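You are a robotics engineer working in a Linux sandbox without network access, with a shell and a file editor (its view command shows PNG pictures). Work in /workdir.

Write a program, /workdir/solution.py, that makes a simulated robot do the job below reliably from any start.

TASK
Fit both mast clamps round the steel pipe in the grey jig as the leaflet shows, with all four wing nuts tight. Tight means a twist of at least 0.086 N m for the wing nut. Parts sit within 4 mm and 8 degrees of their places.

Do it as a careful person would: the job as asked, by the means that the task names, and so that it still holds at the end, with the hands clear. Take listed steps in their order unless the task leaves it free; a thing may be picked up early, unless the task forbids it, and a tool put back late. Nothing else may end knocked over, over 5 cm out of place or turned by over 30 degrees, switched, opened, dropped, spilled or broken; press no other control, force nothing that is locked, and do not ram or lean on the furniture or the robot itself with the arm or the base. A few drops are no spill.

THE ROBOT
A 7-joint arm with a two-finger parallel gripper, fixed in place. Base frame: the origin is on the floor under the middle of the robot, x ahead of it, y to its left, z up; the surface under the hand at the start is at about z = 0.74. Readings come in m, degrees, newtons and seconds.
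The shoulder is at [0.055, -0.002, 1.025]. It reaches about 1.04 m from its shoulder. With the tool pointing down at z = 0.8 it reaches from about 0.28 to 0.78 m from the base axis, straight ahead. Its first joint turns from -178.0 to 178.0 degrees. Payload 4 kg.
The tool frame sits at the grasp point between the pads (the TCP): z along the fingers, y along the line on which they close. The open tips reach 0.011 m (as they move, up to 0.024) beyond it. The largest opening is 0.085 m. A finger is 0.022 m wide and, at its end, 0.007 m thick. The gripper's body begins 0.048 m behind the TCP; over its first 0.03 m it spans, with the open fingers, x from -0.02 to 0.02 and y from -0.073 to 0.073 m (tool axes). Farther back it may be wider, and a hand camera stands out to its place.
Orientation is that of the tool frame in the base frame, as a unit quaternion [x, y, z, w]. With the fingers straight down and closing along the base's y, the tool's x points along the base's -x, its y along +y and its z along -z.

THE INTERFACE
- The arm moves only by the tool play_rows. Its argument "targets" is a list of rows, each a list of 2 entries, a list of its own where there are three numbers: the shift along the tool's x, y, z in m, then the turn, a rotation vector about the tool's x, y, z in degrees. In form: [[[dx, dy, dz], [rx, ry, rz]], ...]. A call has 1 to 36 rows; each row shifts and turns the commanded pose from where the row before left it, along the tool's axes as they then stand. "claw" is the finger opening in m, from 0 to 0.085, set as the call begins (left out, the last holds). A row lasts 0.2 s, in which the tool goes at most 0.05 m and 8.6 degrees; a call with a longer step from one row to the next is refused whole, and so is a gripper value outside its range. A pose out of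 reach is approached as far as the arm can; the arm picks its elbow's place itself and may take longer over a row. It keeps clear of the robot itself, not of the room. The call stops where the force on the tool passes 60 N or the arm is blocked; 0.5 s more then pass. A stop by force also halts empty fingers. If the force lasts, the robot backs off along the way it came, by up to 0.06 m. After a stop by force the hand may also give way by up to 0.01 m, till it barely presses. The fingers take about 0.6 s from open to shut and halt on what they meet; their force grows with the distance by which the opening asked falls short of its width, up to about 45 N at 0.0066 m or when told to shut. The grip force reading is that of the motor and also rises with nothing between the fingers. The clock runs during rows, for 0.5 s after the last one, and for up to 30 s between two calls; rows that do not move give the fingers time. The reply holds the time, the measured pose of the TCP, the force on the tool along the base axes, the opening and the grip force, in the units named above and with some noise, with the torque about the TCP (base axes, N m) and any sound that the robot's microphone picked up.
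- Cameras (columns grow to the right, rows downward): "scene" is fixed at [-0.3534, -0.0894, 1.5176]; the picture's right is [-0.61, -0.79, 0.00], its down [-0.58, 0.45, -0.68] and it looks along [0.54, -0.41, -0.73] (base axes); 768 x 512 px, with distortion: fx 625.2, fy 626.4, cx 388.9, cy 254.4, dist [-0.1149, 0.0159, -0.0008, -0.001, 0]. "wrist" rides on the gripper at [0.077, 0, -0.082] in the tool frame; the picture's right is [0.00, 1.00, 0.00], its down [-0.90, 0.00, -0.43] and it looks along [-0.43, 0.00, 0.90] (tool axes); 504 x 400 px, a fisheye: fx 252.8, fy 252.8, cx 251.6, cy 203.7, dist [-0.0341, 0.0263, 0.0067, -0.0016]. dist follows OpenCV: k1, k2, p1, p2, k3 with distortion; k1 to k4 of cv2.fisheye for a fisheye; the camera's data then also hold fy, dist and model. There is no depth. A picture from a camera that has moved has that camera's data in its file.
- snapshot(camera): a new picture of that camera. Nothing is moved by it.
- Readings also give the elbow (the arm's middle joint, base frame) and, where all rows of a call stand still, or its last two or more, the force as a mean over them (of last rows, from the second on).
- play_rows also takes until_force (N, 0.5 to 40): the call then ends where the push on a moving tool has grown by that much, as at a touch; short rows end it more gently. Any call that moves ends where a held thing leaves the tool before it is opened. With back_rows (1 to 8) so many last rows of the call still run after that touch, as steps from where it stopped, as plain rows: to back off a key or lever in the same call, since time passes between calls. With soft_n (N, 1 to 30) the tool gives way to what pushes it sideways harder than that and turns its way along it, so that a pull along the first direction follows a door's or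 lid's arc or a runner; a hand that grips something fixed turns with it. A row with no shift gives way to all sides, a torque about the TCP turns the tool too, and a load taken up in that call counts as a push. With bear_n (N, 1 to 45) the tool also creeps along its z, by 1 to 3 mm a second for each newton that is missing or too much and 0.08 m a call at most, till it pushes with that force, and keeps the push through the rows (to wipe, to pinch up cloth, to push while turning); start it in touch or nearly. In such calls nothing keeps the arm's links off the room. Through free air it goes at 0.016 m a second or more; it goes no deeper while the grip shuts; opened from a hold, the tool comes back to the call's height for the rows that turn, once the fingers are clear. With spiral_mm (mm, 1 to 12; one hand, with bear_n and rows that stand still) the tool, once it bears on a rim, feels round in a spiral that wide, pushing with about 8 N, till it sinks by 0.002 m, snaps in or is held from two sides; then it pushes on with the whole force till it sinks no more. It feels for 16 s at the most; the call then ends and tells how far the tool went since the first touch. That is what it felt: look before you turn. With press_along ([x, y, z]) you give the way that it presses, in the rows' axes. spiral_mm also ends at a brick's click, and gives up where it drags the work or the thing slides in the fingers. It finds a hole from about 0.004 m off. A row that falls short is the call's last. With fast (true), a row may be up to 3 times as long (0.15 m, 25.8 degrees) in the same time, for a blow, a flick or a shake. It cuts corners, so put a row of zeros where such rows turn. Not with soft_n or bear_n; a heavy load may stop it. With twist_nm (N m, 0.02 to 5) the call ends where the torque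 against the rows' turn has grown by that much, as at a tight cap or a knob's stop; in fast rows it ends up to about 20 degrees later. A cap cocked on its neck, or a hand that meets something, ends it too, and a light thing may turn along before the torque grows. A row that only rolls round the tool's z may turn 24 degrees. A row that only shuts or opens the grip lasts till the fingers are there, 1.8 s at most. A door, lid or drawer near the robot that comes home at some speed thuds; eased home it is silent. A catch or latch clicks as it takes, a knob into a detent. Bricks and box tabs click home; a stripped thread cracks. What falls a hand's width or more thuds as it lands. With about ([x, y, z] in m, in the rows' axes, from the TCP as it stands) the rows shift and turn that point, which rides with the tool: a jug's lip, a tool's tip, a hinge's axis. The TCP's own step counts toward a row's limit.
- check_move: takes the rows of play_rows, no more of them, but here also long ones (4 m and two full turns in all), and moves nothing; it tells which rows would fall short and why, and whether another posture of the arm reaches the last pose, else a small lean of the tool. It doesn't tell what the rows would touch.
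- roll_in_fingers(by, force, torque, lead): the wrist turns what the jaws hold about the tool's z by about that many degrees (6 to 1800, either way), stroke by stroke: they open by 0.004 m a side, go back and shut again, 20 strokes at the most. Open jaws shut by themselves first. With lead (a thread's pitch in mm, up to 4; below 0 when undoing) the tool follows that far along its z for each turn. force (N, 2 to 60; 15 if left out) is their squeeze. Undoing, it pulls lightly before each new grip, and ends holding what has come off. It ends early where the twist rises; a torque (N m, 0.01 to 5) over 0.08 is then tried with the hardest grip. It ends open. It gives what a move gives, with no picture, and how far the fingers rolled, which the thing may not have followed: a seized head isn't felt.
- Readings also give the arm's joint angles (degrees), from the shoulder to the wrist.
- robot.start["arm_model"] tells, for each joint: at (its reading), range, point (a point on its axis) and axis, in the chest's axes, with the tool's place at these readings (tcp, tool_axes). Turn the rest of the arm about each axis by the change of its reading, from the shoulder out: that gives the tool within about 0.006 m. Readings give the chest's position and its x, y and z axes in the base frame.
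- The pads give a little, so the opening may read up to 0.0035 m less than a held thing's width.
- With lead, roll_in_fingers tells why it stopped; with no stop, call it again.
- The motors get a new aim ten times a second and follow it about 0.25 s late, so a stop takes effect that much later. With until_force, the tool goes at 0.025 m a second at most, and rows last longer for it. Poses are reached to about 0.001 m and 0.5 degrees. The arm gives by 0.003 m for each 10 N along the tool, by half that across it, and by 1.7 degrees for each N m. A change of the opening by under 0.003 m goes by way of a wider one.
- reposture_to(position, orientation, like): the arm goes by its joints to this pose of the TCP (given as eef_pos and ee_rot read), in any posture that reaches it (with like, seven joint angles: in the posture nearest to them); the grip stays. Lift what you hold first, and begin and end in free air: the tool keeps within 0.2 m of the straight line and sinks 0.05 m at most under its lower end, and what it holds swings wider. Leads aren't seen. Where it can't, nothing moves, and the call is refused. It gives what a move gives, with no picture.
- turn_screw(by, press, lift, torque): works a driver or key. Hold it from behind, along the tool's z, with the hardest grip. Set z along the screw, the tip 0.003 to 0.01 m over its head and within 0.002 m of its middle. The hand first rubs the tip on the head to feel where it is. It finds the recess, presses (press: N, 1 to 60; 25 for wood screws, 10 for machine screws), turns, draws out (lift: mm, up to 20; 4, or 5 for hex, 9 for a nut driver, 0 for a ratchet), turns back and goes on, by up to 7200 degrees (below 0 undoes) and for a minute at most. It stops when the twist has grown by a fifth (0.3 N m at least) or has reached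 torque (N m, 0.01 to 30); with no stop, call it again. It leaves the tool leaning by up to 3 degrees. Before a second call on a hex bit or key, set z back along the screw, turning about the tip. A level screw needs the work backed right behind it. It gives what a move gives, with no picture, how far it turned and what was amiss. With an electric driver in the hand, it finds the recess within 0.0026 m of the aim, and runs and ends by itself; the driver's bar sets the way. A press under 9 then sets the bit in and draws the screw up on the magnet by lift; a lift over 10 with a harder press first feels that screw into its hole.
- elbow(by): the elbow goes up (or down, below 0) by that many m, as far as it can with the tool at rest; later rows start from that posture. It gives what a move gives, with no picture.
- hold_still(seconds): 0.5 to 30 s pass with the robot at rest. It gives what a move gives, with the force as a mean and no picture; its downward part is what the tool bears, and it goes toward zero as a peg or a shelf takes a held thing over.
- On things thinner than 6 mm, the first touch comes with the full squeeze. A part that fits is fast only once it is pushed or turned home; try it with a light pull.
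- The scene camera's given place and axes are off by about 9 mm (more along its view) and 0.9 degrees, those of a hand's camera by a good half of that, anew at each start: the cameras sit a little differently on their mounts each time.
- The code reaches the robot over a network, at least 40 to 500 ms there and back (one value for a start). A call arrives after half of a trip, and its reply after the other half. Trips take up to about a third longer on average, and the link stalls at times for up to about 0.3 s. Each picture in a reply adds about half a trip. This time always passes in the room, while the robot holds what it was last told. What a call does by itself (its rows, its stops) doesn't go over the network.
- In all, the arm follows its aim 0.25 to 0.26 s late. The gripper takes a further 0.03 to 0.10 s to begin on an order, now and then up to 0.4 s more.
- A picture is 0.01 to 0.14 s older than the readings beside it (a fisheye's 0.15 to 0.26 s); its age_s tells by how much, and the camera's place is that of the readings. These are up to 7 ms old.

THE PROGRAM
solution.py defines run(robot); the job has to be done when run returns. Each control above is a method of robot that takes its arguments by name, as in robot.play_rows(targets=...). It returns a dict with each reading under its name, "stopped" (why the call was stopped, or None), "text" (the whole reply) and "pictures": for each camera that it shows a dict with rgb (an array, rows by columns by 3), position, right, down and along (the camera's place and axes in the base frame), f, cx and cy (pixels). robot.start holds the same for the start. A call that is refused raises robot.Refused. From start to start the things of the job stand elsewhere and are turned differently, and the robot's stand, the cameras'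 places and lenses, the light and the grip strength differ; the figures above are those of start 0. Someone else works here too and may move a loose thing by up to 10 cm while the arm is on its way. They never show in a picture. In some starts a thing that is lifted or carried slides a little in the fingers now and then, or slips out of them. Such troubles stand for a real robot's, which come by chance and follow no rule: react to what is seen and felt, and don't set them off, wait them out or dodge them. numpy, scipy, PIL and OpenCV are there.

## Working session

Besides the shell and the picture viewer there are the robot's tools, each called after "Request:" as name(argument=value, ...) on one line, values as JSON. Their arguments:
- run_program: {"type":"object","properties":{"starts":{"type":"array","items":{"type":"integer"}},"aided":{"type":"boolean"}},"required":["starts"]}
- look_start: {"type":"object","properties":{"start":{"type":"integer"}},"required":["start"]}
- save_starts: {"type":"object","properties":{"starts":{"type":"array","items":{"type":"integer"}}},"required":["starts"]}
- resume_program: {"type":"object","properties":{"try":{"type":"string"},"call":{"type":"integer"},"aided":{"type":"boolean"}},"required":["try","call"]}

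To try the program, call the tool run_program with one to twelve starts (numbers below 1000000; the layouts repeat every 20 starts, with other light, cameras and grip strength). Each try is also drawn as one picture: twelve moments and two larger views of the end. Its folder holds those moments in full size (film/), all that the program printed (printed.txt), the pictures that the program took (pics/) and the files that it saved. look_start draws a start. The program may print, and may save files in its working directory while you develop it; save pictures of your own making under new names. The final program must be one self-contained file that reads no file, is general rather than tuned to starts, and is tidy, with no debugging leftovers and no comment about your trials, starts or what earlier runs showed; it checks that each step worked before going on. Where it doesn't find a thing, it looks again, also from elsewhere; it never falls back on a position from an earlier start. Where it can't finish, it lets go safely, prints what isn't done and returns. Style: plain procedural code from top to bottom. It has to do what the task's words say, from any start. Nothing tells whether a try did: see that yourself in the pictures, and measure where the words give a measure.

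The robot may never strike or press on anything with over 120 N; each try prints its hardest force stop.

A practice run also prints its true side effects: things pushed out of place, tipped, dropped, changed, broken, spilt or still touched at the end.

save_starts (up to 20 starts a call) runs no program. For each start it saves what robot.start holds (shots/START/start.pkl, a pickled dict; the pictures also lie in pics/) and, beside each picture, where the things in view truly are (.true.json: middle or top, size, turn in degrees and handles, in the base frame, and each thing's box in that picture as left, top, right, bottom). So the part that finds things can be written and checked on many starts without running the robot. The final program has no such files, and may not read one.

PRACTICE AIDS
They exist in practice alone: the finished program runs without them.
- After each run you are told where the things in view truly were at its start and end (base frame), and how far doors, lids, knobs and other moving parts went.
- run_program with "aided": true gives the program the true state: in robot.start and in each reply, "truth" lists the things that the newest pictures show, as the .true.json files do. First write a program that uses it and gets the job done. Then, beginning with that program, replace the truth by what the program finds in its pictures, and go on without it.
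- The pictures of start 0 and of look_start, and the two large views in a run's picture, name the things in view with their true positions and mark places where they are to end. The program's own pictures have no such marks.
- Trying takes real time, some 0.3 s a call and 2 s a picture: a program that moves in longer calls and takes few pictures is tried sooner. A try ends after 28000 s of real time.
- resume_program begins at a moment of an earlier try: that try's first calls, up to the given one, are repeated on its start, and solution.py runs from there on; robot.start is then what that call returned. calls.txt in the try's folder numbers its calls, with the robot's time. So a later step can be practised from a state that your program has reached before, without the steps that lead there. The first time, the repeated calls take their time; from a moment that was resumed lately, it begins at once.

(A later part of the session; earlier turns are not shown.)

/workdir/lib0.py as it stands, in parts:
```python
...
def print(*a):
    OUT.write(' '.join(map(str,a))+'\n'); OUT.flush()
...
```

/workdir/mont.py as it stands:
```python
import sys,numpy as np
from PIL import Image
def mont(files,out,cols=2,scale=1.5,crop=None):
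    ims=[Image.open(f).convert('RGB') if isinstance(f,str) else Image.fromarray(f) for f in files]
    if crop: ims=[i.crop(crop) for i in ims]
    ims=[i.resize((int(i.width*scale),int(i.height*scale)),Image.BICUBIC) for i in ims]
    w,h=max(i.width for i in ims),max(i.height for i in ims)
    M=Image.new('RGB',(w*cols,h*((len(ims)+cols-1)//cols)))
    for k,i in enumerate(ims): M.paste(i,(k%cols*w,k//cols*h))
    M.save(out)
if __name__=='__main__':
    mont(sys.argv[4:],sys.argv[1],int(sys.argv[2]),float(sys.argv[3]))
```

```bash
cd /workdir; grep '^#' runs/014_start0/out.txt | cut -c1-230
```

```text
# off [0.00291865 0.         0.        ]
# off [0.00334186 0.         0.        ]
# off [0.00334186 0.         0.        ]
# press 220.0 [ 1.5  2.4 -0.6] [-2.2, -2.7, 2.3] [-0.04, 0.02, 0.02] 0.0156 102.3  [([0.102, -0.504, 0.837], -150.0, 2)]
# turn 225.2 [-2.4  1.9 -1.8] [-3.0, -1.2, 1.3] [-0.13, 0.14, 0.01] 0.0156 -114.7 mean force: [-2.57, -1.82, 1.63] [([0.103, -0.505, 0.836], -60.0, 3)]
# pull 227.1 [-2.   1.7 -1.5] [-1.3, -2.3, -3.3] [-0.18, 0.13, 0.03] 0.0156 -114.6 mean force: [-1.78, -2.69, -3.18] [([0.103, -0.504, 0.836], -60.0, 3)]
# turn0 241.8 [0.8 0.4 3.3] [0.0, -0.2, -0.9] [-0.03, -0.02, 0.04] 0.0196 -145.9 mean force: [-0.28, -0.08, 0.12] [([0.102, -0.504, 0.836], 116.0, 3)]
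# turn1 249.4 [0.3 0.4 2.8] [-0.1, -0.1, 0.0] [-0.02, 0.04, 0.01] 0.0195 -145.9 mean force: [0.02, 0.19, 0.54] 
# turn2 257.0 [-0.  -0.2  2. ] [-0.1, -0.3, -0.2] [0.0, 0.02, 0.0] 0.0196 -146.0 mean force: [-0.17, 0.17, 0.17] 
# turn3 264.8 [-0.7  0.6  0.8] [0.5, 0.4, -0.2] [0.03, -0.01, 0.0] 0.0197 -146.3 mean force: [-0.12, 0.0, 0.56] [([0.103, -0.504, 0.834], -62.0, 4)]
# turn4 274.0 [-0.9  0.   0.6] [-0.3, -0.6, -0.3] [0.01, 0.01, -0.01] 0.0197 -146.3 mean force: [-0.12, 0.02, 0.25] 
# turn5 283.0 [-0.2  0.9 -1.4] [0.3, -0.1, -0.2] [0.02, 0.0, -0.02] 0.0194 -145.9 mean force: [-0.2, -0.06, 0.07] 
# turn6 291.9 [ 0.5  1.4 -1.4] [-0.4, 0.1, -1.0] [-0.01, -0.02, -0.01] 0.0198 -146.0 mean force: [0.19, -0.24, 0.28] [([0.103, -0.504, 0.833], 115.0, 4)]
# turn7 300.1 [-0.1  0.5 -2.9] [-0.2, 0.0, 0.3] [0.01, -0.01, -0.01] 0.0197 -145.8 mean force: [0.38, -0.18, 0.4] 
# turn8 307.8 [ 0.5  0.2 -3.6] [0.4, 0.4, 0.3] [-0.04, 0.01, 0.03] 0.0194 -146.1 mean force: [-0.12, -0.01, 0.39] 
# turn9 315.5 [-0.7  0.5 -4.5] [0.5, 0.4, -0.2] [0.01, -0.03, -0.03] 0.0197 -145.7 mean force: [-0.12, -0.05, 0.72] [([0.102, -0.504, 0.831], -62.0, 4)]
# turn10 323.4 [ 0.1  0.5 -5. ] [0.0, 0.0, -0.1] [0.0, 0.0, -0.01] 0.0197 -145.6 mean force: [-0.05, -0.28, 0.74] 
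# turn11 330.3 [ 0.1  0.1 -6.8] [0.1, 0.1, 0.3] [0.0, 0.02, 0.0] 0.0198 -76.0 stopped in row 7: the torque grew by the amount asked; the commanded pose is now the measured one 
# seat 330.3 [ 0.1  0.1 -6.8] [0.1, 0.1, 0.3] [0.0, 0.02, 0.0] 0.0198 -76.0 stopped in row 7: the torque grew by the amount asked; the commanded pose is now the measured one [([0.102, -0.503, 0.83], 58.0, 4)]
# off [0.00253564 0.         0.        ]
# off [0.00262224 0.         0.        ]
# off [0.00262224 0.         0.        ]
# press 371.9 [ 1.3  3.5 -2.8] [-1.8, 2.0, 2.7] [0.04, 0.09, 0.01] 0.0154 66.7  [([0.137, -0.46, 0.835], -143.0, 2)]
# turn 376.6 [-2.5  3.2 -3.2] [-3.2, 3.6, 2.8] [0.03, 0.05, -0.02] 0.0146 -113.6 mean force: [-2.49, 2.97, 2.17] [([0.136, -0.461, 0.835], -40.0, 1)]
# pull 378.5 [-2.6  3.4 -2.9] [-3.2, 2.8, -3.7] [0.06, -0.01, -0.02] 0.0146 -113.7 mean force: [-3.62, 1.97, -3.18] [([0.136, -0.461, 0.835], -40.0, 1)]
# turn0 391.9 [-0.8  0.6  1.5] [0.8, 0.4, -0.5] [0.02, 0.02, 0.03] 0.0189 -145.1 mean force: [-0.03, -0.09, 0.31] [([0.136, -0.46, 0.834], 113.0, 1)]
# turn1 400.2 [-1.6 -0.5  0.7] [-0.2, -0.2, -0.1] [0.0, 0.05, 0.01] 0.0189 -145.1 mean force: [-0.33, -0.3, 0.71] 
# turn2 408.1 [-0.8  0.4  0.1] [0.7, -0.9, 0.3] [0.03, -0.02, -0.01] 0.0188 -144.9 mean force: [-0.1, 0.21, 0.47] 
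# turn3 416.2 [-1.7 -0.5 -0.1] [-0.8, -0.1, 4.1] [-0.01, 0.06, 0.04] 0.0187 -145.0 mean force: [-0.37, -0.05, 2.48] [([0.136, -0.46, 0.832], -72.0, 1)]
# turn4 424.1 [-0.9 -0.6 -1.4] [0.5, 0.5, 0.0] [0.0, -0.04, 0.0] 0.0187 -144.8 mean force: [0.03, -0.17, 0.96] 
# turn5 431.5 [-1.6 -0.4 -1.7] [-0.7, 1.1, 3.2] [0.03, 0.07, 0.03] 0.0188 -145.2 mean force: [-0.77, -0.12, 3.15] 
# turn6 438.9 [-2.1 -1.  -1.7] [0.1, 1.3, 3.5] [0.01, 0.04, 0.0] 0.0188 -145.4 mean force: [-1.23, 0.63, 3.05] [([0.136, -0.46, 0.83], 105.0, 1)]
# turn7 446.7 [-2.  -0.1 -2.7] [-2.1, -0.1, 2.8] [0.01, 0.08, 0.0] 0.0191 -145.0 mean force: [-1.45, 0.22, 2.98] 
# turn8 452.4 [ 0.4  0.8 -5.2] [-0.3, 0.1, 0.9] [0.07, -0.06, -0.01] 0.0192 -72.8 stopped in row 6: the torque grew by the amount asked; the commanded pose is now the measured one 
# seat 452.4 [ 0.4  0.8 -5.2] [-0.3, 0.1, 0.9] [0.07, -0.06, -0.01] 0.0192 -72.8 stopped in row 6: the torque grew by the amount asked; the commanded pose is now the measured one [([0.136, -0.459, 0.829], -119.0, 1)]
# nut 1 zero 0.006
# 1 78.9 0.004 [-0.3, -0.1, 0.6] 0.0192  [([0.136, -0.459, 0.829], -119.0, 1)]
# 1 68.7 -0.002 [0.5, 0.4, 0.3] 0.0192  [([0.136, -0.459, 0.829], -119.0, 1)]
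# 1 57.9 0.044 [-1.2, 0.7, 0.0] 0.0197  [([0.136, -0.459, 0.829], -123.0, 1)]
# 1 48.2 0.05 [0.6, 0.5, -0.4] 0.0198  [([0.136, -0.459, 0.829], -135.0, 1)]
# 1 37.4 0.034 [0.6, -0.6, -1.2] 0.0197  [([0.136, -0.459, 0.829], -147.0, 1)]
# 1 27.5 0.066 [0.4, -0.6, -0.3] 0.02  [([0.136, -0.459, 0.829], -159.0, 1)]
# 1 17.2 0.034 [0.9, -2.2, 1.5] 0.0196  [([0.136, -0.459, 0.829], -172.0, 1)]
# 1 7.3 0.034 [-0.1, -0.7, 0.6] 0.02  [([0.136, -0.458, 0.828], 176.0, 3)]
# 1 -3.0 0.082 [0.1, 0.9, -0.1] 0.0195  [([0.136, -0.458, 0.828], 164.0, 3)]
# 1 -12.5 0.146 [1.2, -1.3, 0.3] 0.0204  [([0.136, -0.458, 0.828], 154.0, 3)]
# nut 0 zero 0.008
# 0 80.4 0.004 [0.6, 0.4, -0.1] 0.0189  [([0.101, -0.504, 0.829], 57.0, 2)]
# 0 69.5 0.034 [-1.1, 1.0, 0.5] 0.0189  [([0.102, -0.504, 0.83], 58.0, 3)]
# 0 59.7 0.254 [-3.6, 3.3, 1.3] 0.0208  [([0.102, -0.504, 0.83], 52.0, 3)]
# nut 1 zero 0.008
# 1 -12.1 0.086 [-2.2, -2.1, -1.0] 0.02  [([0.136, -0.458, 0.828], 153.0, 3)]
# 1 -22.5 0.14 [0.0, -0.6, 0.6] 0.0204  [([0.136, -0.458, 0.828], 143.0, 3)]
# 1 -31.6 0.16 [0.2, -0.7, 0.8] 0.0209  [([0.136, -0.459, 0.828], 131.0, 2)]
# 1 -41.1 0.188 [0.8, -0.2, -0.1] 0.0207  [([0.136, -0.459, 0.828], 120.0, 2)]
# 1 -51.6 0.214 [1.3, 0.3, 0.0] 0.0211  [([0.136, -0.459, 0.829], 108.0, 1)]
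# nut 0 zero -0.012
# 0 60.0 0.19 [-3.4, 1.9, 0.7] 0.0203  [([0.101, -0.504, 0.829], 51.0, 2)]
# 0 50.0 0.442 [-3.0, 0.7, -0.1] 0.0223  [([0.101, -0.504, 0.829], 42.0, 1)]
# nut 1 zero -0.004
# 1 105.1 0.034 [-0.4, 0.0, -1.0] 0.0196  [([0.136, -0.459, 0.828], 109.0, 2)]
# 1 95.0 0.204 [1.3, -0.3, -0.1] 0.0212  [([0.136, -0.459, 0.829], 101.0, 1)]
# nut 0 zero 0.006
# 0 54.9 0.054 [-2.0, 1.5, -1.5] 0.0191  [([0.101, -0.505, 0.829], 43.0, 1)]
# 0 45.5 0.492 [-3.4, 2.1, -0.3] 0.0223  [([0.101, -0.504, 0.829], 37.0, 1)]
```

```bash
cd /workdir
python -c "
import pickle,numpy as np
from mont import mont
L=pickle.load(open('runs/014_start0/log.pkl','rb'))
print([l['name'] for l in L])
S=[l for l in L if l['name'] in('n','n0','n1','n2')]
for l in S:
    print(l['name'],l['r']['eef_pos'],[ (t['centre'],t['yaw']) for t in l['truth'] if t['name']=='wing nut' and np.linalg.norm(np.array(t['centre'])-l['r']['eef_pos'])<.04])
mont([l['pic']['rgb'] for l in S],'pics/a.png',4,2.2,(162,180,362,380))
"
```

```text
['n', 'n0', 'n1', 'n2', 'n5', 't', 'n6', 'n', 'n0', 'n1', 'n2', 'n5', 't', 'n6', 't', 't', 't', 't', 't', 't']
n [0.0041, -0.4755, 0.7683] [([0.004, -0.477, 0.75], 99.0)]
n0 [0.0042, -0.4754, 0.768] [([0.004, -0.477, 0.75], 99.0)]
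n1 [0.0069, -0.476, 0.8903] [([0.007, -0.478, 0.872], 99.0)]
n2 [0.1035, -0.5038, 0.8677] [([0.105, -0.503, 0.85], -150.0)]
n [-0.0934, -0.4685, 0.7679] [([-0.094, -0.47, 0.75], 13.0)]
n0 [-0.0935, -0.4684, 0.7676] [([-0.095, -0.469, 0.75], 13.0)]
n1 [-0.0928, -0.4677, 0.8861] [([-0.094, -0.468, 0.868], 13.0)]
n2 [0.138, -0.4589, 0.8679] [([0.139, -0.458, 0.85], -150.0)]
```

View /workdir/pics/a.png

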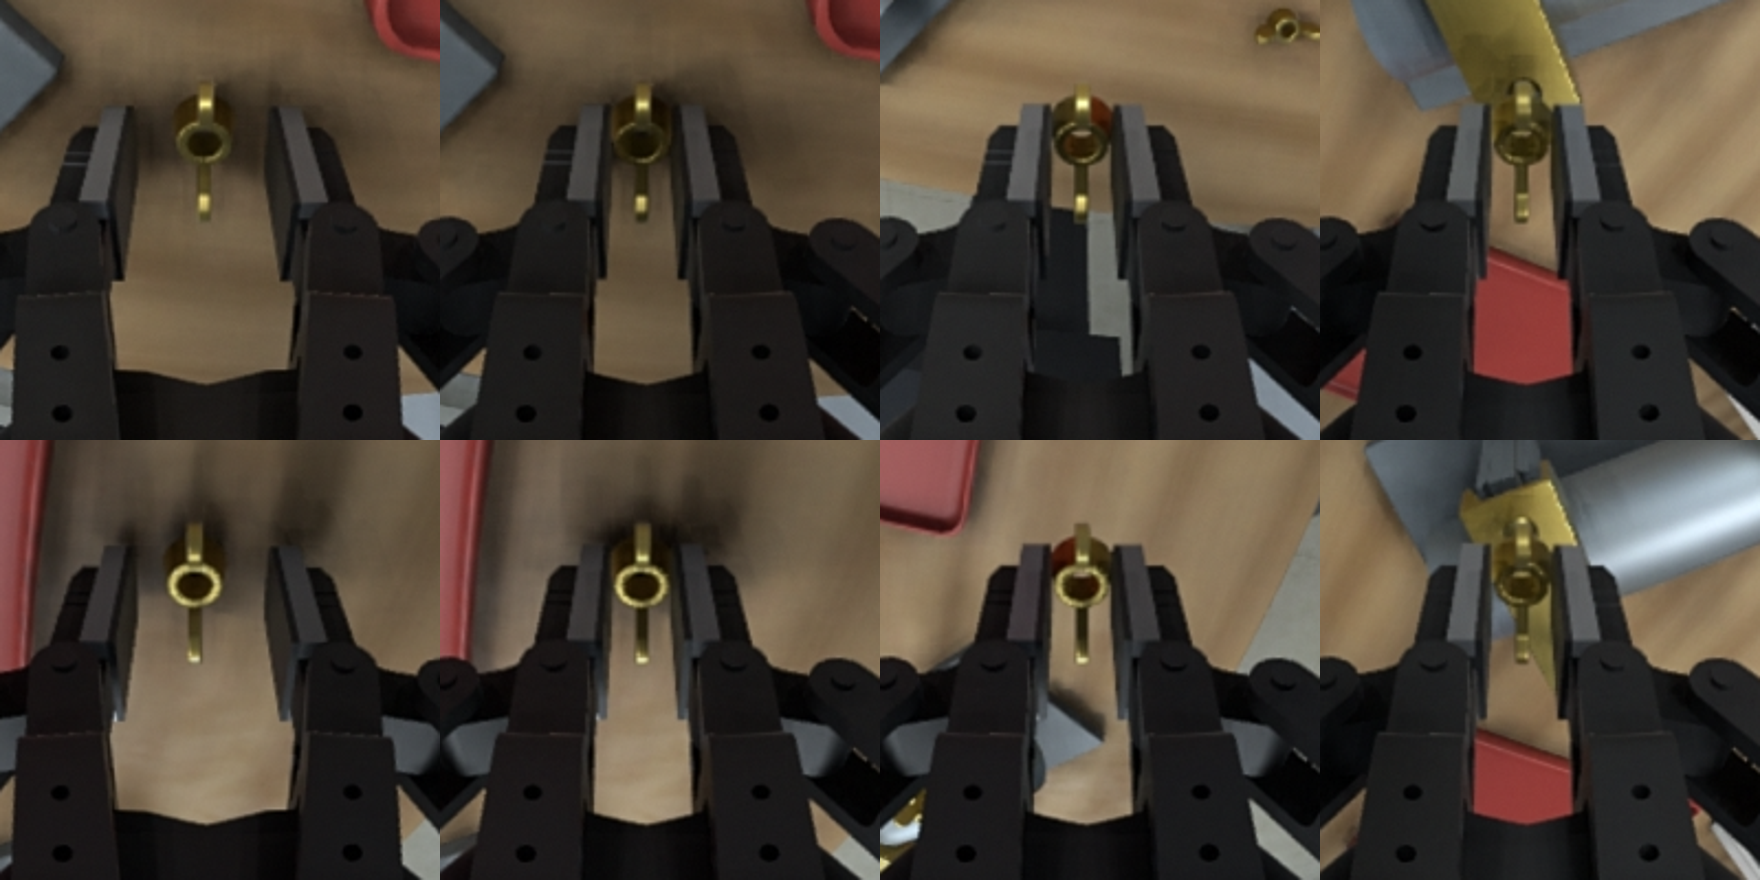

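```bash
cd /workdir; python cal0.py; python -c "
import pickle,numpy as np
from scipy.spatial.transform import Rotation as Rot
L=pickle.load(open('runs/003_start0/log.pkl','rb'))
for i,l in enumerate(L):
    R=Rot.from_quat(l['r']['ee_rot']).as_matrix(); p=np.array(l['r']['eef_pos'])
    pic=l['pic']
    print(i,l['name'],np.round(np.array(pic['position'])-[.159,-.514,.74],3),'yaw',round(np.degrees(np.arctan2(R[1,0],R[0,0]))),'tilt',round(np.degrees(np.arccos(-R[2,2]))),((np.array(pic['position'])-p)@R*1e3).round(1), pic.get('age_s'))
print({k:v for k,v in pic.items() if k!='rgb'})
from mont import mont
mont([l['pic']['rgb'] for l in L[:12]],'pics/a.png',4,1)
"
```

```text
14 748 0.129 [ 0.1596 -0.5126  0.7511] 142.51 [0.2199 0.11  ] [-1.64  4.16 -6.6 ] [ 0.09  0.29 -0.24]
8 767 0.071 [ 0.1596 -0.5126  0.7511] 142.51 [0.22 0.11] [-1.62  4.23 -6.69] [ 0.11  0.28 -0.22]
4 756 0.029 [ 0.1596 -0.5126  0.7511] 142.5 [0.22 0.11] [-1.57  4.13 -6.74] [ 0.09  0.27 -0.21]
3 755 0.012 [ 0.1596 -0.5126  0.7511] 142.5 [0.22 0.11] [-1.57  4.06 -6.73] [ 0.07  0.27 -0.21]
2 751 0.007 [ 0.1596 -0.5126  0.7511] 142.5 [0.2201 0.11  ] [-1.57  4.1  -6.76] [ 0.08  0.27 -0.22]
2 750 0.013 [ 0.1596 -0.5126  0.7511] 142.5 [0.22 0.11] [-1.56  4.03 -6.73] [ 0.06  0.27 -0.21]
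[np.float64(0.01), np.float64(0.24), np.float64(0.0), np.float64(0.01), np.float64(0.23), np.float64(0.01), np.float64(0.02), np.float64(0.0), np.float64(0.02), np.float64(0.21), np.float64(0.25), np.float64(0.05)]
[0.027169   0.0294089  0.11533439 1.09125284 0.24032875 0.12390133
 0.143137   0.19602004 0.22517556 0.72060175 0.58721908 1.02104775]
0 jig [-0.085  0.002  0.219] yaw 180 tilt 0 [ 75.9   1.  -81.4] 0.183
1 jig [-0.05  -0.068  0.221] yaw -127 tilt 0 [ 75.5  -0.2 -81.6] 0.188
2 jig [-0.001 -0.001  0.24 ] yaw -127 tilt 25 [ 75.7   0.1 -82. ] 0.18
3 jig [ 0.015 -0.083  0.22 ] yaw -80 tilt 0 [ 76.1  -0.8 -81.4] 0.188
4 jig [ 0.07  -0.051  0.221] yaw -37 tilt 0 [ 76.8  -1.5 -81.7] 0.162
5 jig [0.002 0.    0.24 ] yaw -37 tilt 25 [ 76.9  -1.3 -81.6] 0.17
6 jig [ 0.108 -0.081  0.172] yaw -37 tilt 20 [ 76.9  -1.3 -81.5] 0.18
7 jig [0.086 0.015 0.22 ] yaw 10 tilt 0 [ 77.6  -1.4 -81.4] 0.161
8 jig [0.052 0.07  0.22 ] yaw 53 tilt 0 [ 78.3  -0.1 -81.5] 0.181
9 jig [0.081 0.109 0.173] yaw 53 tilt 20 [ 78.2  -0.1 -82. ] 0.156
10 post [ 0.042 -0.035  0.177] yaw -37 tilt 0 [ 76.8  -1.1 -81.3] 0.156
11 post [ 0.024 -0.06   0.176] yaw -37 tilt 0 [ 77.   -1.4 -81.3] 0.179
12 u [ 0.227 -0.077  0.175] yaw -80 tilt 15 [ 75.7  -1.1 -82. ] 0.161
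13 u [ 0.275 -0.045  0.168] yaw -29 tilt 15 [ 77.1  -1.5 -81.8] 0.175
14 u [ 0.18  -0.069  0.171] yaw -121 tilt 15 [ 75.5  -0.2 -81.8] 0.187
15 u [ 0.155 -0.06   0.162] yaw -170 tilt 0 [ 75.9   1.  -81.5] 0.168
16 saddle [-0.241  0.058  0.155] yaw -126 tilt 0 [ 75.8   0.1 -81.1] 0.162
17 saddle [-0.202  0.11   0.17 ] yaw -126 tilt 25 [ 75.5  -0.  -82.2] 0.175
18 saddle [-0.191  0.046  0.155] yaw -80 tilt 0 [ 75.9  -0.6 -81.5] 0.173
19 saddle [-0.148  0.073  0.155] yaw -36 tilt 0 [ 77.1  -1.3 -81.3] 0.183
20 saddle [-0.202  0.111  0.17 ] yaw -36 tilt 25 [ 76.9  -1.2 -81.5] 0.165
21 nut [-0.237 -0.014  0.139] yaw -77 tilt 0 [ 75.8  -1.1 -81.6] 0.16
22 nut [-0.251  0.045  0.154] yaw -77 tilt 25 [ 76.1  -1.1 -81.6] 0.182
23 nut [-0.282 -0.009  0.14 ] yaw -120 tilt 0 [ 75.5  -0.  -81.8] 0.16
24 nut [-0.312  0.032  0.14 ] yaw -167 tilt 0 [ 75.8   1.1 -81.5] 0.16
25 nut [-0.36   0.02   0.103] yaw -167 tilt 25 [ 76.3   0.8 -81.1] 0.168
26 s [-0.512  0.425  0.778] yaw -77 tilt 0 [-453.1  363.  -568.1] 0.107
27 fing [-0.04  -0.009  0.291] yaw -77 tilt 0 [ 76.   -0.9 -81.5] 0.159
28 fing [-0.04  -0.009  0.291] yaw -77 tilt 0 [ 76.   -1.1 -81.6] 0.16
29 fing [-0.04  -0.009  0.291] yaw -77 tilt 0 [ 76.   -0.9 -81.5] 0.173
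{'position': array([ 0.1195, -0.5234,  1.0308]), 'right': array([-9.746e-01, -2.242e-01,  4.000e-04]), 'down': array([-0.2021,  0.8793,  0.4313]), 'along': array([-0.0969,  0.4203, -0.9022]), 'f': 252.8, 'cx': 251.6, 'cy': 203.7, 'fy': 252.8, 'dist': array([-0.0341,  0.0263,  0.0067, -0.0016]), 'model': 'fisheye', 'age_s': 0.173}
```

View /workdir/pics/a.png

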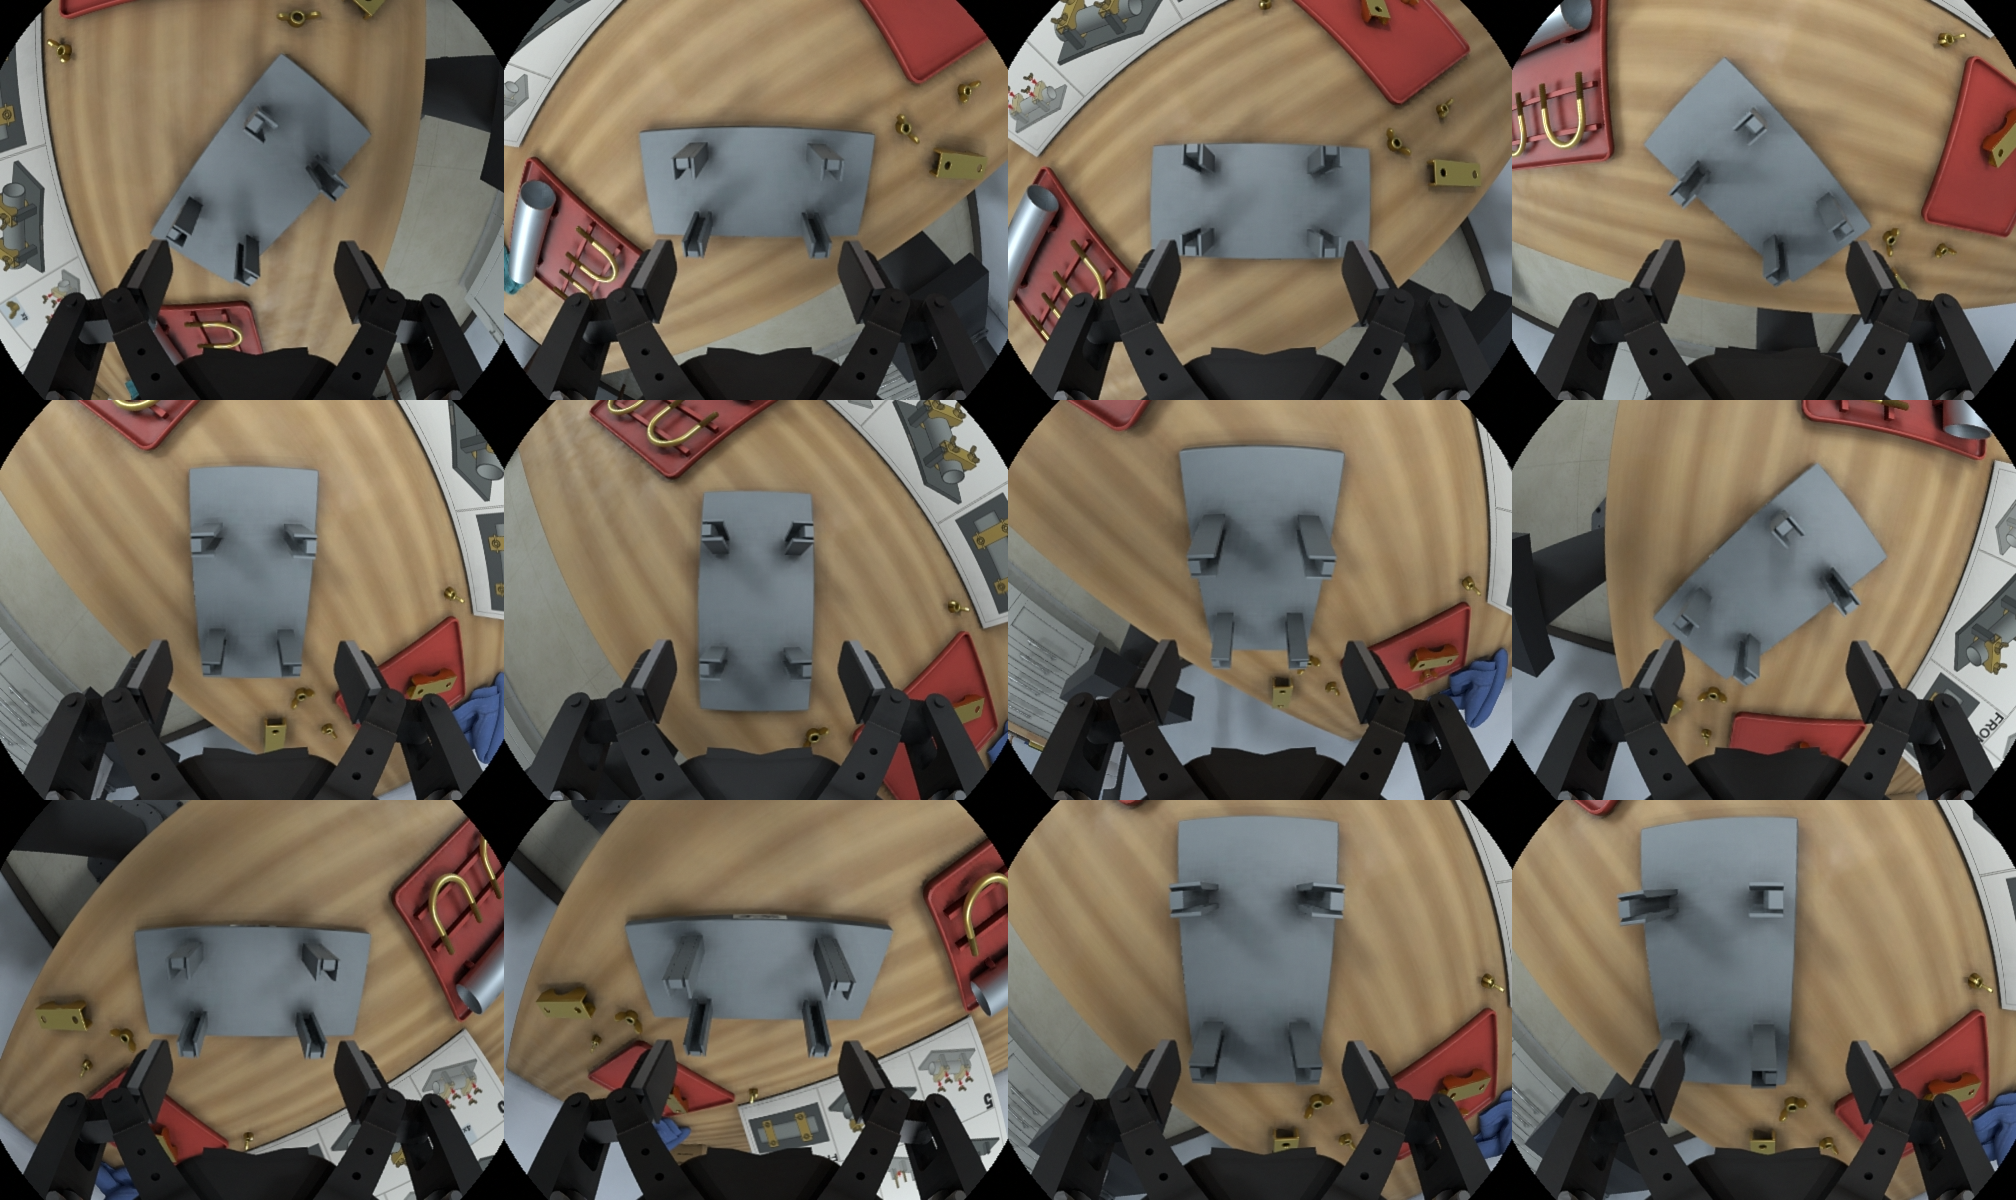

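```bash
cd /workdir; cat > t1.py <<'EOF'
import pickle,numpy as np
from scipy.spatial.transform import Rotation as Rot
from scipy.optimize import least_squares
np.set_printoptions(suppress=True,precision=2,linewidth=160)
def camR(pic):
    R=np.column_stack([pic['right'],pic['down'],pic['along']]); U,_,V=np.linalg.svd(R); return U@V
for run in ('003','006','007','014'):
    L=[l for l in pickle.load(open(f'runs/{run}_start0/log.pkl','rb')) if l['pic'].get('model')=='fisheye']
    D=[(np.array(l['r']['eef_pos']),Rot.from_quat(l['r']['ee_rot']).as_matrix(),np.array(l['pic']['position']),camR(l['pic'])) for l in L]
    B0=D[0][1].T@D[0][3]
    def res(x):
        A=Rot.from_rotvec(x[:3]).as_matrix(); B=B0@Rot.from_rotvec(x[3:6]).as_matrix()
        return np.concatenate([np.r_[(p+x[6:9]+A@R@x[9:12]-c)*1e3,np.degrees(Rot.from_matrix(A@R@B@C.T).as_rotvec())*3] for p,R,c,C in D])
    o=least_squares(res,np.zeros(12),loss='soft_l1',x_scale=1e-3); x=o.x
    print(run,len(D),'baserot',np.degrees(x[:3]),'base t',x[6:9]*1e3,'mount',x[9:]*1e3,'rms',res(x).reshape(-1,6).std(0))
    print((B0@Rot.from_rotvec(x[3:6]).as_matrix()*100).T)
for k in range(20):
    s=pickle.load(open(f'shots/{k}/start.pkl','rb')); pic=s['pictures']['wrist']; R=Rot.from_quat(s['ee_rot']).as_matrix()
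    B=R.T@camR(pic); n=np.array([[0,1,0],[-.903,0,-.43],[-.43,0,.903]]).T
    print(k,(pic['position']-np.array(s['eef_pos'])-R@[.077,0,-.082])*1e3,np.degrees(Rot.from_matrix(n.T@B).as_rotvec()),s['chest position'],s['chest axes'][0])
EOF
python t1.py
```

```text
003 29 baserot [ 0.06  0.01 -0.05] base t [ 0.73  1.2  -0.19] mount [ 76.9   -0.08 -81.72] rms [0.13 0.15 0.15 0.12 0.12 0.13]
[[ -0.07 100.     0.  ]
 [-90.28  -0.06 -43.01]
 [-43.01  -0.03  90.28]]
006 13 baserot [ 0.04 -0.05 -0.09] base t [0.72 1.26 0.05] mount [ 76.96  -0.36 -81.47] rms [0.17 0.12 0.31 0.16 0.11 0.08]
[[  0.06 100.    -0.04]
 [-90.28   0.04 -43.01]
 [-43.01   0.06  90.28]]
007 16 baserot [0.04 0.03 0.06] base t [0.76 1.18 0.3 ] mount [ 76.98  -0.03 -81.23] rms [0.15 0.15 0.2  0.1  0.1  0.12]
[[ -0.28 100.     0.07]
 [-90.25  -0.22 -43.07]
 [-43.07  -0.19  90.25]]
014 12 baserot [ 0.06 -0.09 12.65] base t [0.81 1.25 5.56] mount [ 75.14  16.86 -75.89] rms [0.26 0.12 0.35 0.09 0.11 0.13]
[[-22.07  97.53  -0.01]
 [-88.03 -19.93 -43.06]
 [-42.    -9.5   90.25]]
0 [ 0.9   1.05 -0.4 ] [-0.05  0.02  0.06] [0.0001, -0.0002, 1.0248] [1.0, -0.0002, 0.0]
1 [-0.8  0.1 -0.6] [ 0.02  0.   -0.03] [-0.0001, 0.0001, 1.0249] [1.0, 0.0, 0.0]
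2 [ 0.8 -1.1 -0.5] [ 0.06 -0.07 -0.08] [-0.0, -0.0001, 1.0248] [1.0, 0.0, 0.0]
3 [ 0.66  0.7  -0.55] [-0.   -0.03 -0.09] [0.0001, 0.0, 1.0249] [1.0, 0.0, 0.0]
4 [ 0.7  0.7 -0.3] [-0.07 -0.02 -0.03] [0.0001, 0.0001, 1.0248] [1.0, 0.0, 0.0]
5 [ 0.8  0.9 -0.6] [-0.1   0.   -0.03] [0.0003, -0.0001, 1.0249] [1.0, 0.0, 0.0]
6 [-1.1  0.2 -0.6] [ 0.01  0.02 -0.04] [0.0, 0.0, 1.0247] [1.0, 0.0, 0.0]
7 [ 0.1  1.2 -0.7] [0.04 0.1  0.06] [0.0001, 0.0, 1.0248] [1.0, 0.0, 0.0]
8 [-0.5 -0.6 -0.3] [ 0.02 -0.02  0.11] [0.0, 0.0001, 1.0248] [1.0, 0.0, 0.0]
9 [ 0.9 -1.1 -0.5] [-0.03  0.05  0.01] [-0.0, 0.0, 1.0247] [1.0, 0.0, 0.0]
10 [ 0.2  1.5 -0.7] [-0.03  0.03 -0.05] [-0.0001, 0.0, 1.0249] [1.0, 0.0, 0.0]
11 [-0.14 -0.85 -0.85] [-0.1  -0.02 -0.03] [-0.0001, -0.0002, 1.0248] [1.0, 0.0, 0.0]
12 [-3.6 -0.3 -1.6] [-0.1   0.06  0.03] [0.0, 0.0001, 1.0248] [1.0, 0.0, 0.0]
13 [-0.2 -1.  -0.9] [-0.09  0.08  0.01] [-0.0001, 0.0002, 1.0249] [1.0, 0.0, 0.0]
14 [ 1.1   0.34 -0.6 ] [ 0.03  0.11 -0.02] [0.0001, -0.0002, 1.0249] [1.0, -0.0002, 0.0]
15 [ 1.1 -0.3 -0.3] [ 0.08  0.05 -0.03] [0.0001, -0.0, 1.0248] [1.0, 0.0, 0.0]
16 [-0.9  0.2 -0.4] [-0.06  0.04  0.01] [0.0, -0.0001, 1.0249] [1.0, 0.0, 0.0]
17 [-0.3  1.  -0.6] [ 0.01  0.04 -0.03] [0.0001, -0.0001, 1.0249] [1.0, 0.0, 0.0]
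18 [-0.6  0.1 -0.6] [ 0.07 -0.09  0.06] [-0.0001, -0.0, 1.0249] [1.0, 0.0, 0.0]
19 [-0.84 -0.1  -0.75] [0.   0.02 0.06] [0.0, -0.0, 1.0249] [1.0, 0.0, 0.0]
```

```bash
cd /workdir; cat > t2.py <<'EOF'
import pickle,numpy as np,json,glob
np.set_printoptions(suppress=True,precision=3,linewidth=160)
s=pickle.load(open('shots/0/start.pkl','rb')); print(s.keys()); print(s['arm_model'])
for k in range(20):
    s=pickle.load(open(f'shots/{k}/start.pkl','rb'))
    T={}
    for f in glob.glob(f'shots/{k}/pics/*.true.json'):
        for t in json.load(open(f))['things']: T[(t['name'],tuple(t['centre']))]=t
    e=np.array(s['eef_pos'])-[.06,0,0]; a0=np.degrees(np.arctan2(e[1],e[0]))
    def pol(c): c=np.array(c)-[.06,0,0]; return '%3d@%-4d'%(np.hypot(*c[:2])*100,(np.degrees(np.arctan2(c[1],c[0]))-a0+180)%360-180)
    o={}
    for (n,c),t in T.items(): o.setdefault(n.split()[-1][:4]+n[0],[]).append(pol(c))
    print(k,'a0 %d r %.2f'%(a0,np.hypot(*e[:2])),' '.join(n+':'+''.join(v) for n,v in sorted(o.items())))
    if k<2: print([t for t in T.values() if 'leaf' in t['name'] or 'tray' in t['name']])
EOF
python t2.py; python -c "
from mont import mont
mont([f'shots/{k}/pics/000_wrist.png' for k in range(20)],'pics/a.png',5,.8)"; ls shots/0/pics
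```

```text
dict_keys(['stopped', 'text', 'time_s', 'eef_pos', 'ee_rot', 'ft_force', 'torque', 'opening', 'finger_force', 'joint angles', 'elbow', 'chest position', 'chest axes', 'pictures', 'arm_model'])
{'at': [-64.25, 22.57, 0.64, 81.31, -0.27, 76.07, -115.16], 'range': [[-175.0, 175.0], [-126.0, 126.0], [-175.0, 175.0], [2.0, 145.0], [-175.0, 175.0], [-117.0, 117.0], [-175.0, 175.0]], 'point': [[0.06, 0.0, -0.1284], [0.0552, -0.0023, 0.0], [0.0845, -0.0778, 0.1943], [0.1254, -0.1479, 0.3885], [0.217, -0.3284, 0.3385], [0.2608, -0.4214, 0.313], [0.2611, -0.4214, 0.1456]], 'axis': [[0.0, 0.0, 1.0], [0.9007, 0.4345, 0.0], [-0.1668, 0.3457, -0.9234], [0.9051, 0.4253, -0.0043], [-0.4119, 0.8791, 0.2399], [0.9056, 0.4242, 0.0004], [-0.0006, 0.0006, 1.0]], 'slides': [False, False, False, False, False, False, False], 'tcp': [0.2611, -0.4215, 0.0035], 'tool_axes': [[-1.0, 0.001, -0.0007], [0.001, 1.0, -0.0006], [0.0006, -0.0006, -1.0]]}
0 a0 -64 r 0.47 jigg: 52@-14  nutw: 48@-32  49@-43  70@-29  67@-47  pipes: 76@5    saddp: 66@-40  41@-40  trayr: 70@6    u-bou: 68@12   64@4   
[{'name': 'red pipe tray', 'centre': [0.439, -0.599, 0.749], 'size': [0.215, 0.205, 0.018], 'yaw': -170.0, 'tilt': 0, 'foot_top_z': [0.74, 0.758], 'box': [294, 127, 443, 215]}]
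1 a0 44 r 0.42 jigg: 62@-53  nutw: 73@-58  72@-53  51@-59  65@-70  pipes: 48@-30  saddp: 72@-89  66@-75  u-bou: 65@-22  62@-31 
[]
2 a0 -38 r 0.49 jigg: 48@21   nutw: 56@39   54@7    85@7    72@-8   pipes: 66@55   saddp: 65@29   53@-3   trayr: 70@5    u-bou: 57@62   55@52  
3 a0 -6 r 0.40 jigg: 49@21   nutw: 56@3    77@-9   44@0    66@7    pipes: 71@34   saddp: 65@-29  66@-16  trayr: 61@-13  u-bou: 66@42   60@34  
4 a0 -44 r 0.40 jigg: 55@39   nutw: 63@1    74@25   57@18   67@18   pipes: 73@63   saddp: 53@14   72@12   u-bou: 67@70   62@62  
5 a0 25 r 0.41 jigg: 68@-22  nutw: 63@-55  64@-40  60@-51  70@-59  pipes: 80@-4   saddp: 81@-42  88@-51  trayr: 74@-2   u-bou: 72@2    68@-5  
6 a0 27 r 0.41 jigg: 49@-36  nutw: 73@-57  66@-69  66@-59  70@-38  pipes: 47@-9   saddp: 68@-52  52@-66  trayr: 66@-1   u-bou: 64@4    60@-3  
7 a0 32 r 0.49 jigg: 50@-41  nutw: 44@-25  48@-58  69@-43  69@-63  pipes: 68@-13  saddp: 77@-57  53@-68  trayr: 63@-11  u-bou: 61@-5   57@-14 
8 a0 29 r 0.49 jigg: 50@-27  nutw: 67@-71  73@-53  80@-56  65@-40  pipes: 69@-7   saddp: 60@-66  50@-53  trayr: 64@-5   u-bou: 63@0    58@-8  
9 a0 -37 r 0.49 jigg: 52@29   nutw: 76@2    69@11   56@14   71@-9   pipes: 67@52   saddp: 49@3    85@7    trayr: 70@5    u-bou: 60@59   56@49  
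10 a0 -56 r 0.42 jigg: 53@47   nutw: 58@28   63@2    61@7    76@8    pipes: 62@67   saddp: 48@25   68@30   trayr: 71@19   u-bou: 53@74   51@63  
11 a0 -9 r 0.40 jigg: 46@9    nutw: 63@-29  56@-14  70@-22  46@-11  pipes: 64@16   saddp: 80@-16  66@-5   trayr: 66@-15  u-bou: 64@42   59@34  
12 a0 53 r 0.43 jigg: 42@-25  nutw: 63@-29  59@-33  61@-58  51@-47  pipes: 71@-11  saddp: 57@-43  55@-67  trayr: 67@-8   u-bou: 68@-2   60@-8  
13 a0 53 r 0.46 jigg: 48@-41  nutw: 69@-35  69@-70  61@-74  40@-59  pipes: 74@-18  saddp: 57@-65  40@-73  trayr: 70@-16  u-bou: 69@-10  63@-17 
14 a0 38 r 0.48 jigg: 43@15   leafm: 80@11   nutw: 63@-19  58@-29  58@0    47@-12  pipes: 52@47   saddp: 43@-5   69@-12  trayr: 59@-11  u-bou: 68@45   62@38  
15 a0 36 r 0.49 jigg: 59@-31  nutw: 81@-44  70@-55  58@-43  54@-53  pipes: 78@-15  saddp: 59@-61  71@-73  trayr: 73@-14  u-bou: 69@-10  68@-18 
16 a0 12 r 0.40 jigg: 45@15   leafm: 76@5    nutw: 57@-29  63@-15  59@0    35@-13  pipes: 72@27   saddp: 53@-21  37@-37  trayr: 50@-21  u-bou: 69@36   61@30  
17 a0 25 r 0.41 jigg: 47@-27  nutw: 63@-33  51@-63  64@-39  76@-51  pipes: 65@0    saddp: 67@-52  41@-52  trayr: 60@2    u-bou: 59@8    54@0   
18 a0 -19 r 0.40 jigg: 54@6    nutw: 46@21   77@-5   48@-13  56@-22  pipes: 61@37   saddp: 50@-27  72@-19  u-bou: 52@44   50@32  
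19 a0 24 r 0.38 jigg: 45@-26  nutw: 64@-20  59@-51  67@-44  65@-60  pipes: 67@2    saddp: 63@-41  51@-56  trayr: 62@4    u-bou: 60@10   56@1   
000_scene.json
000_scene.png
000_scene.true.json
000_wrist.json
000_wrist.png
000_wrist.true.json
```

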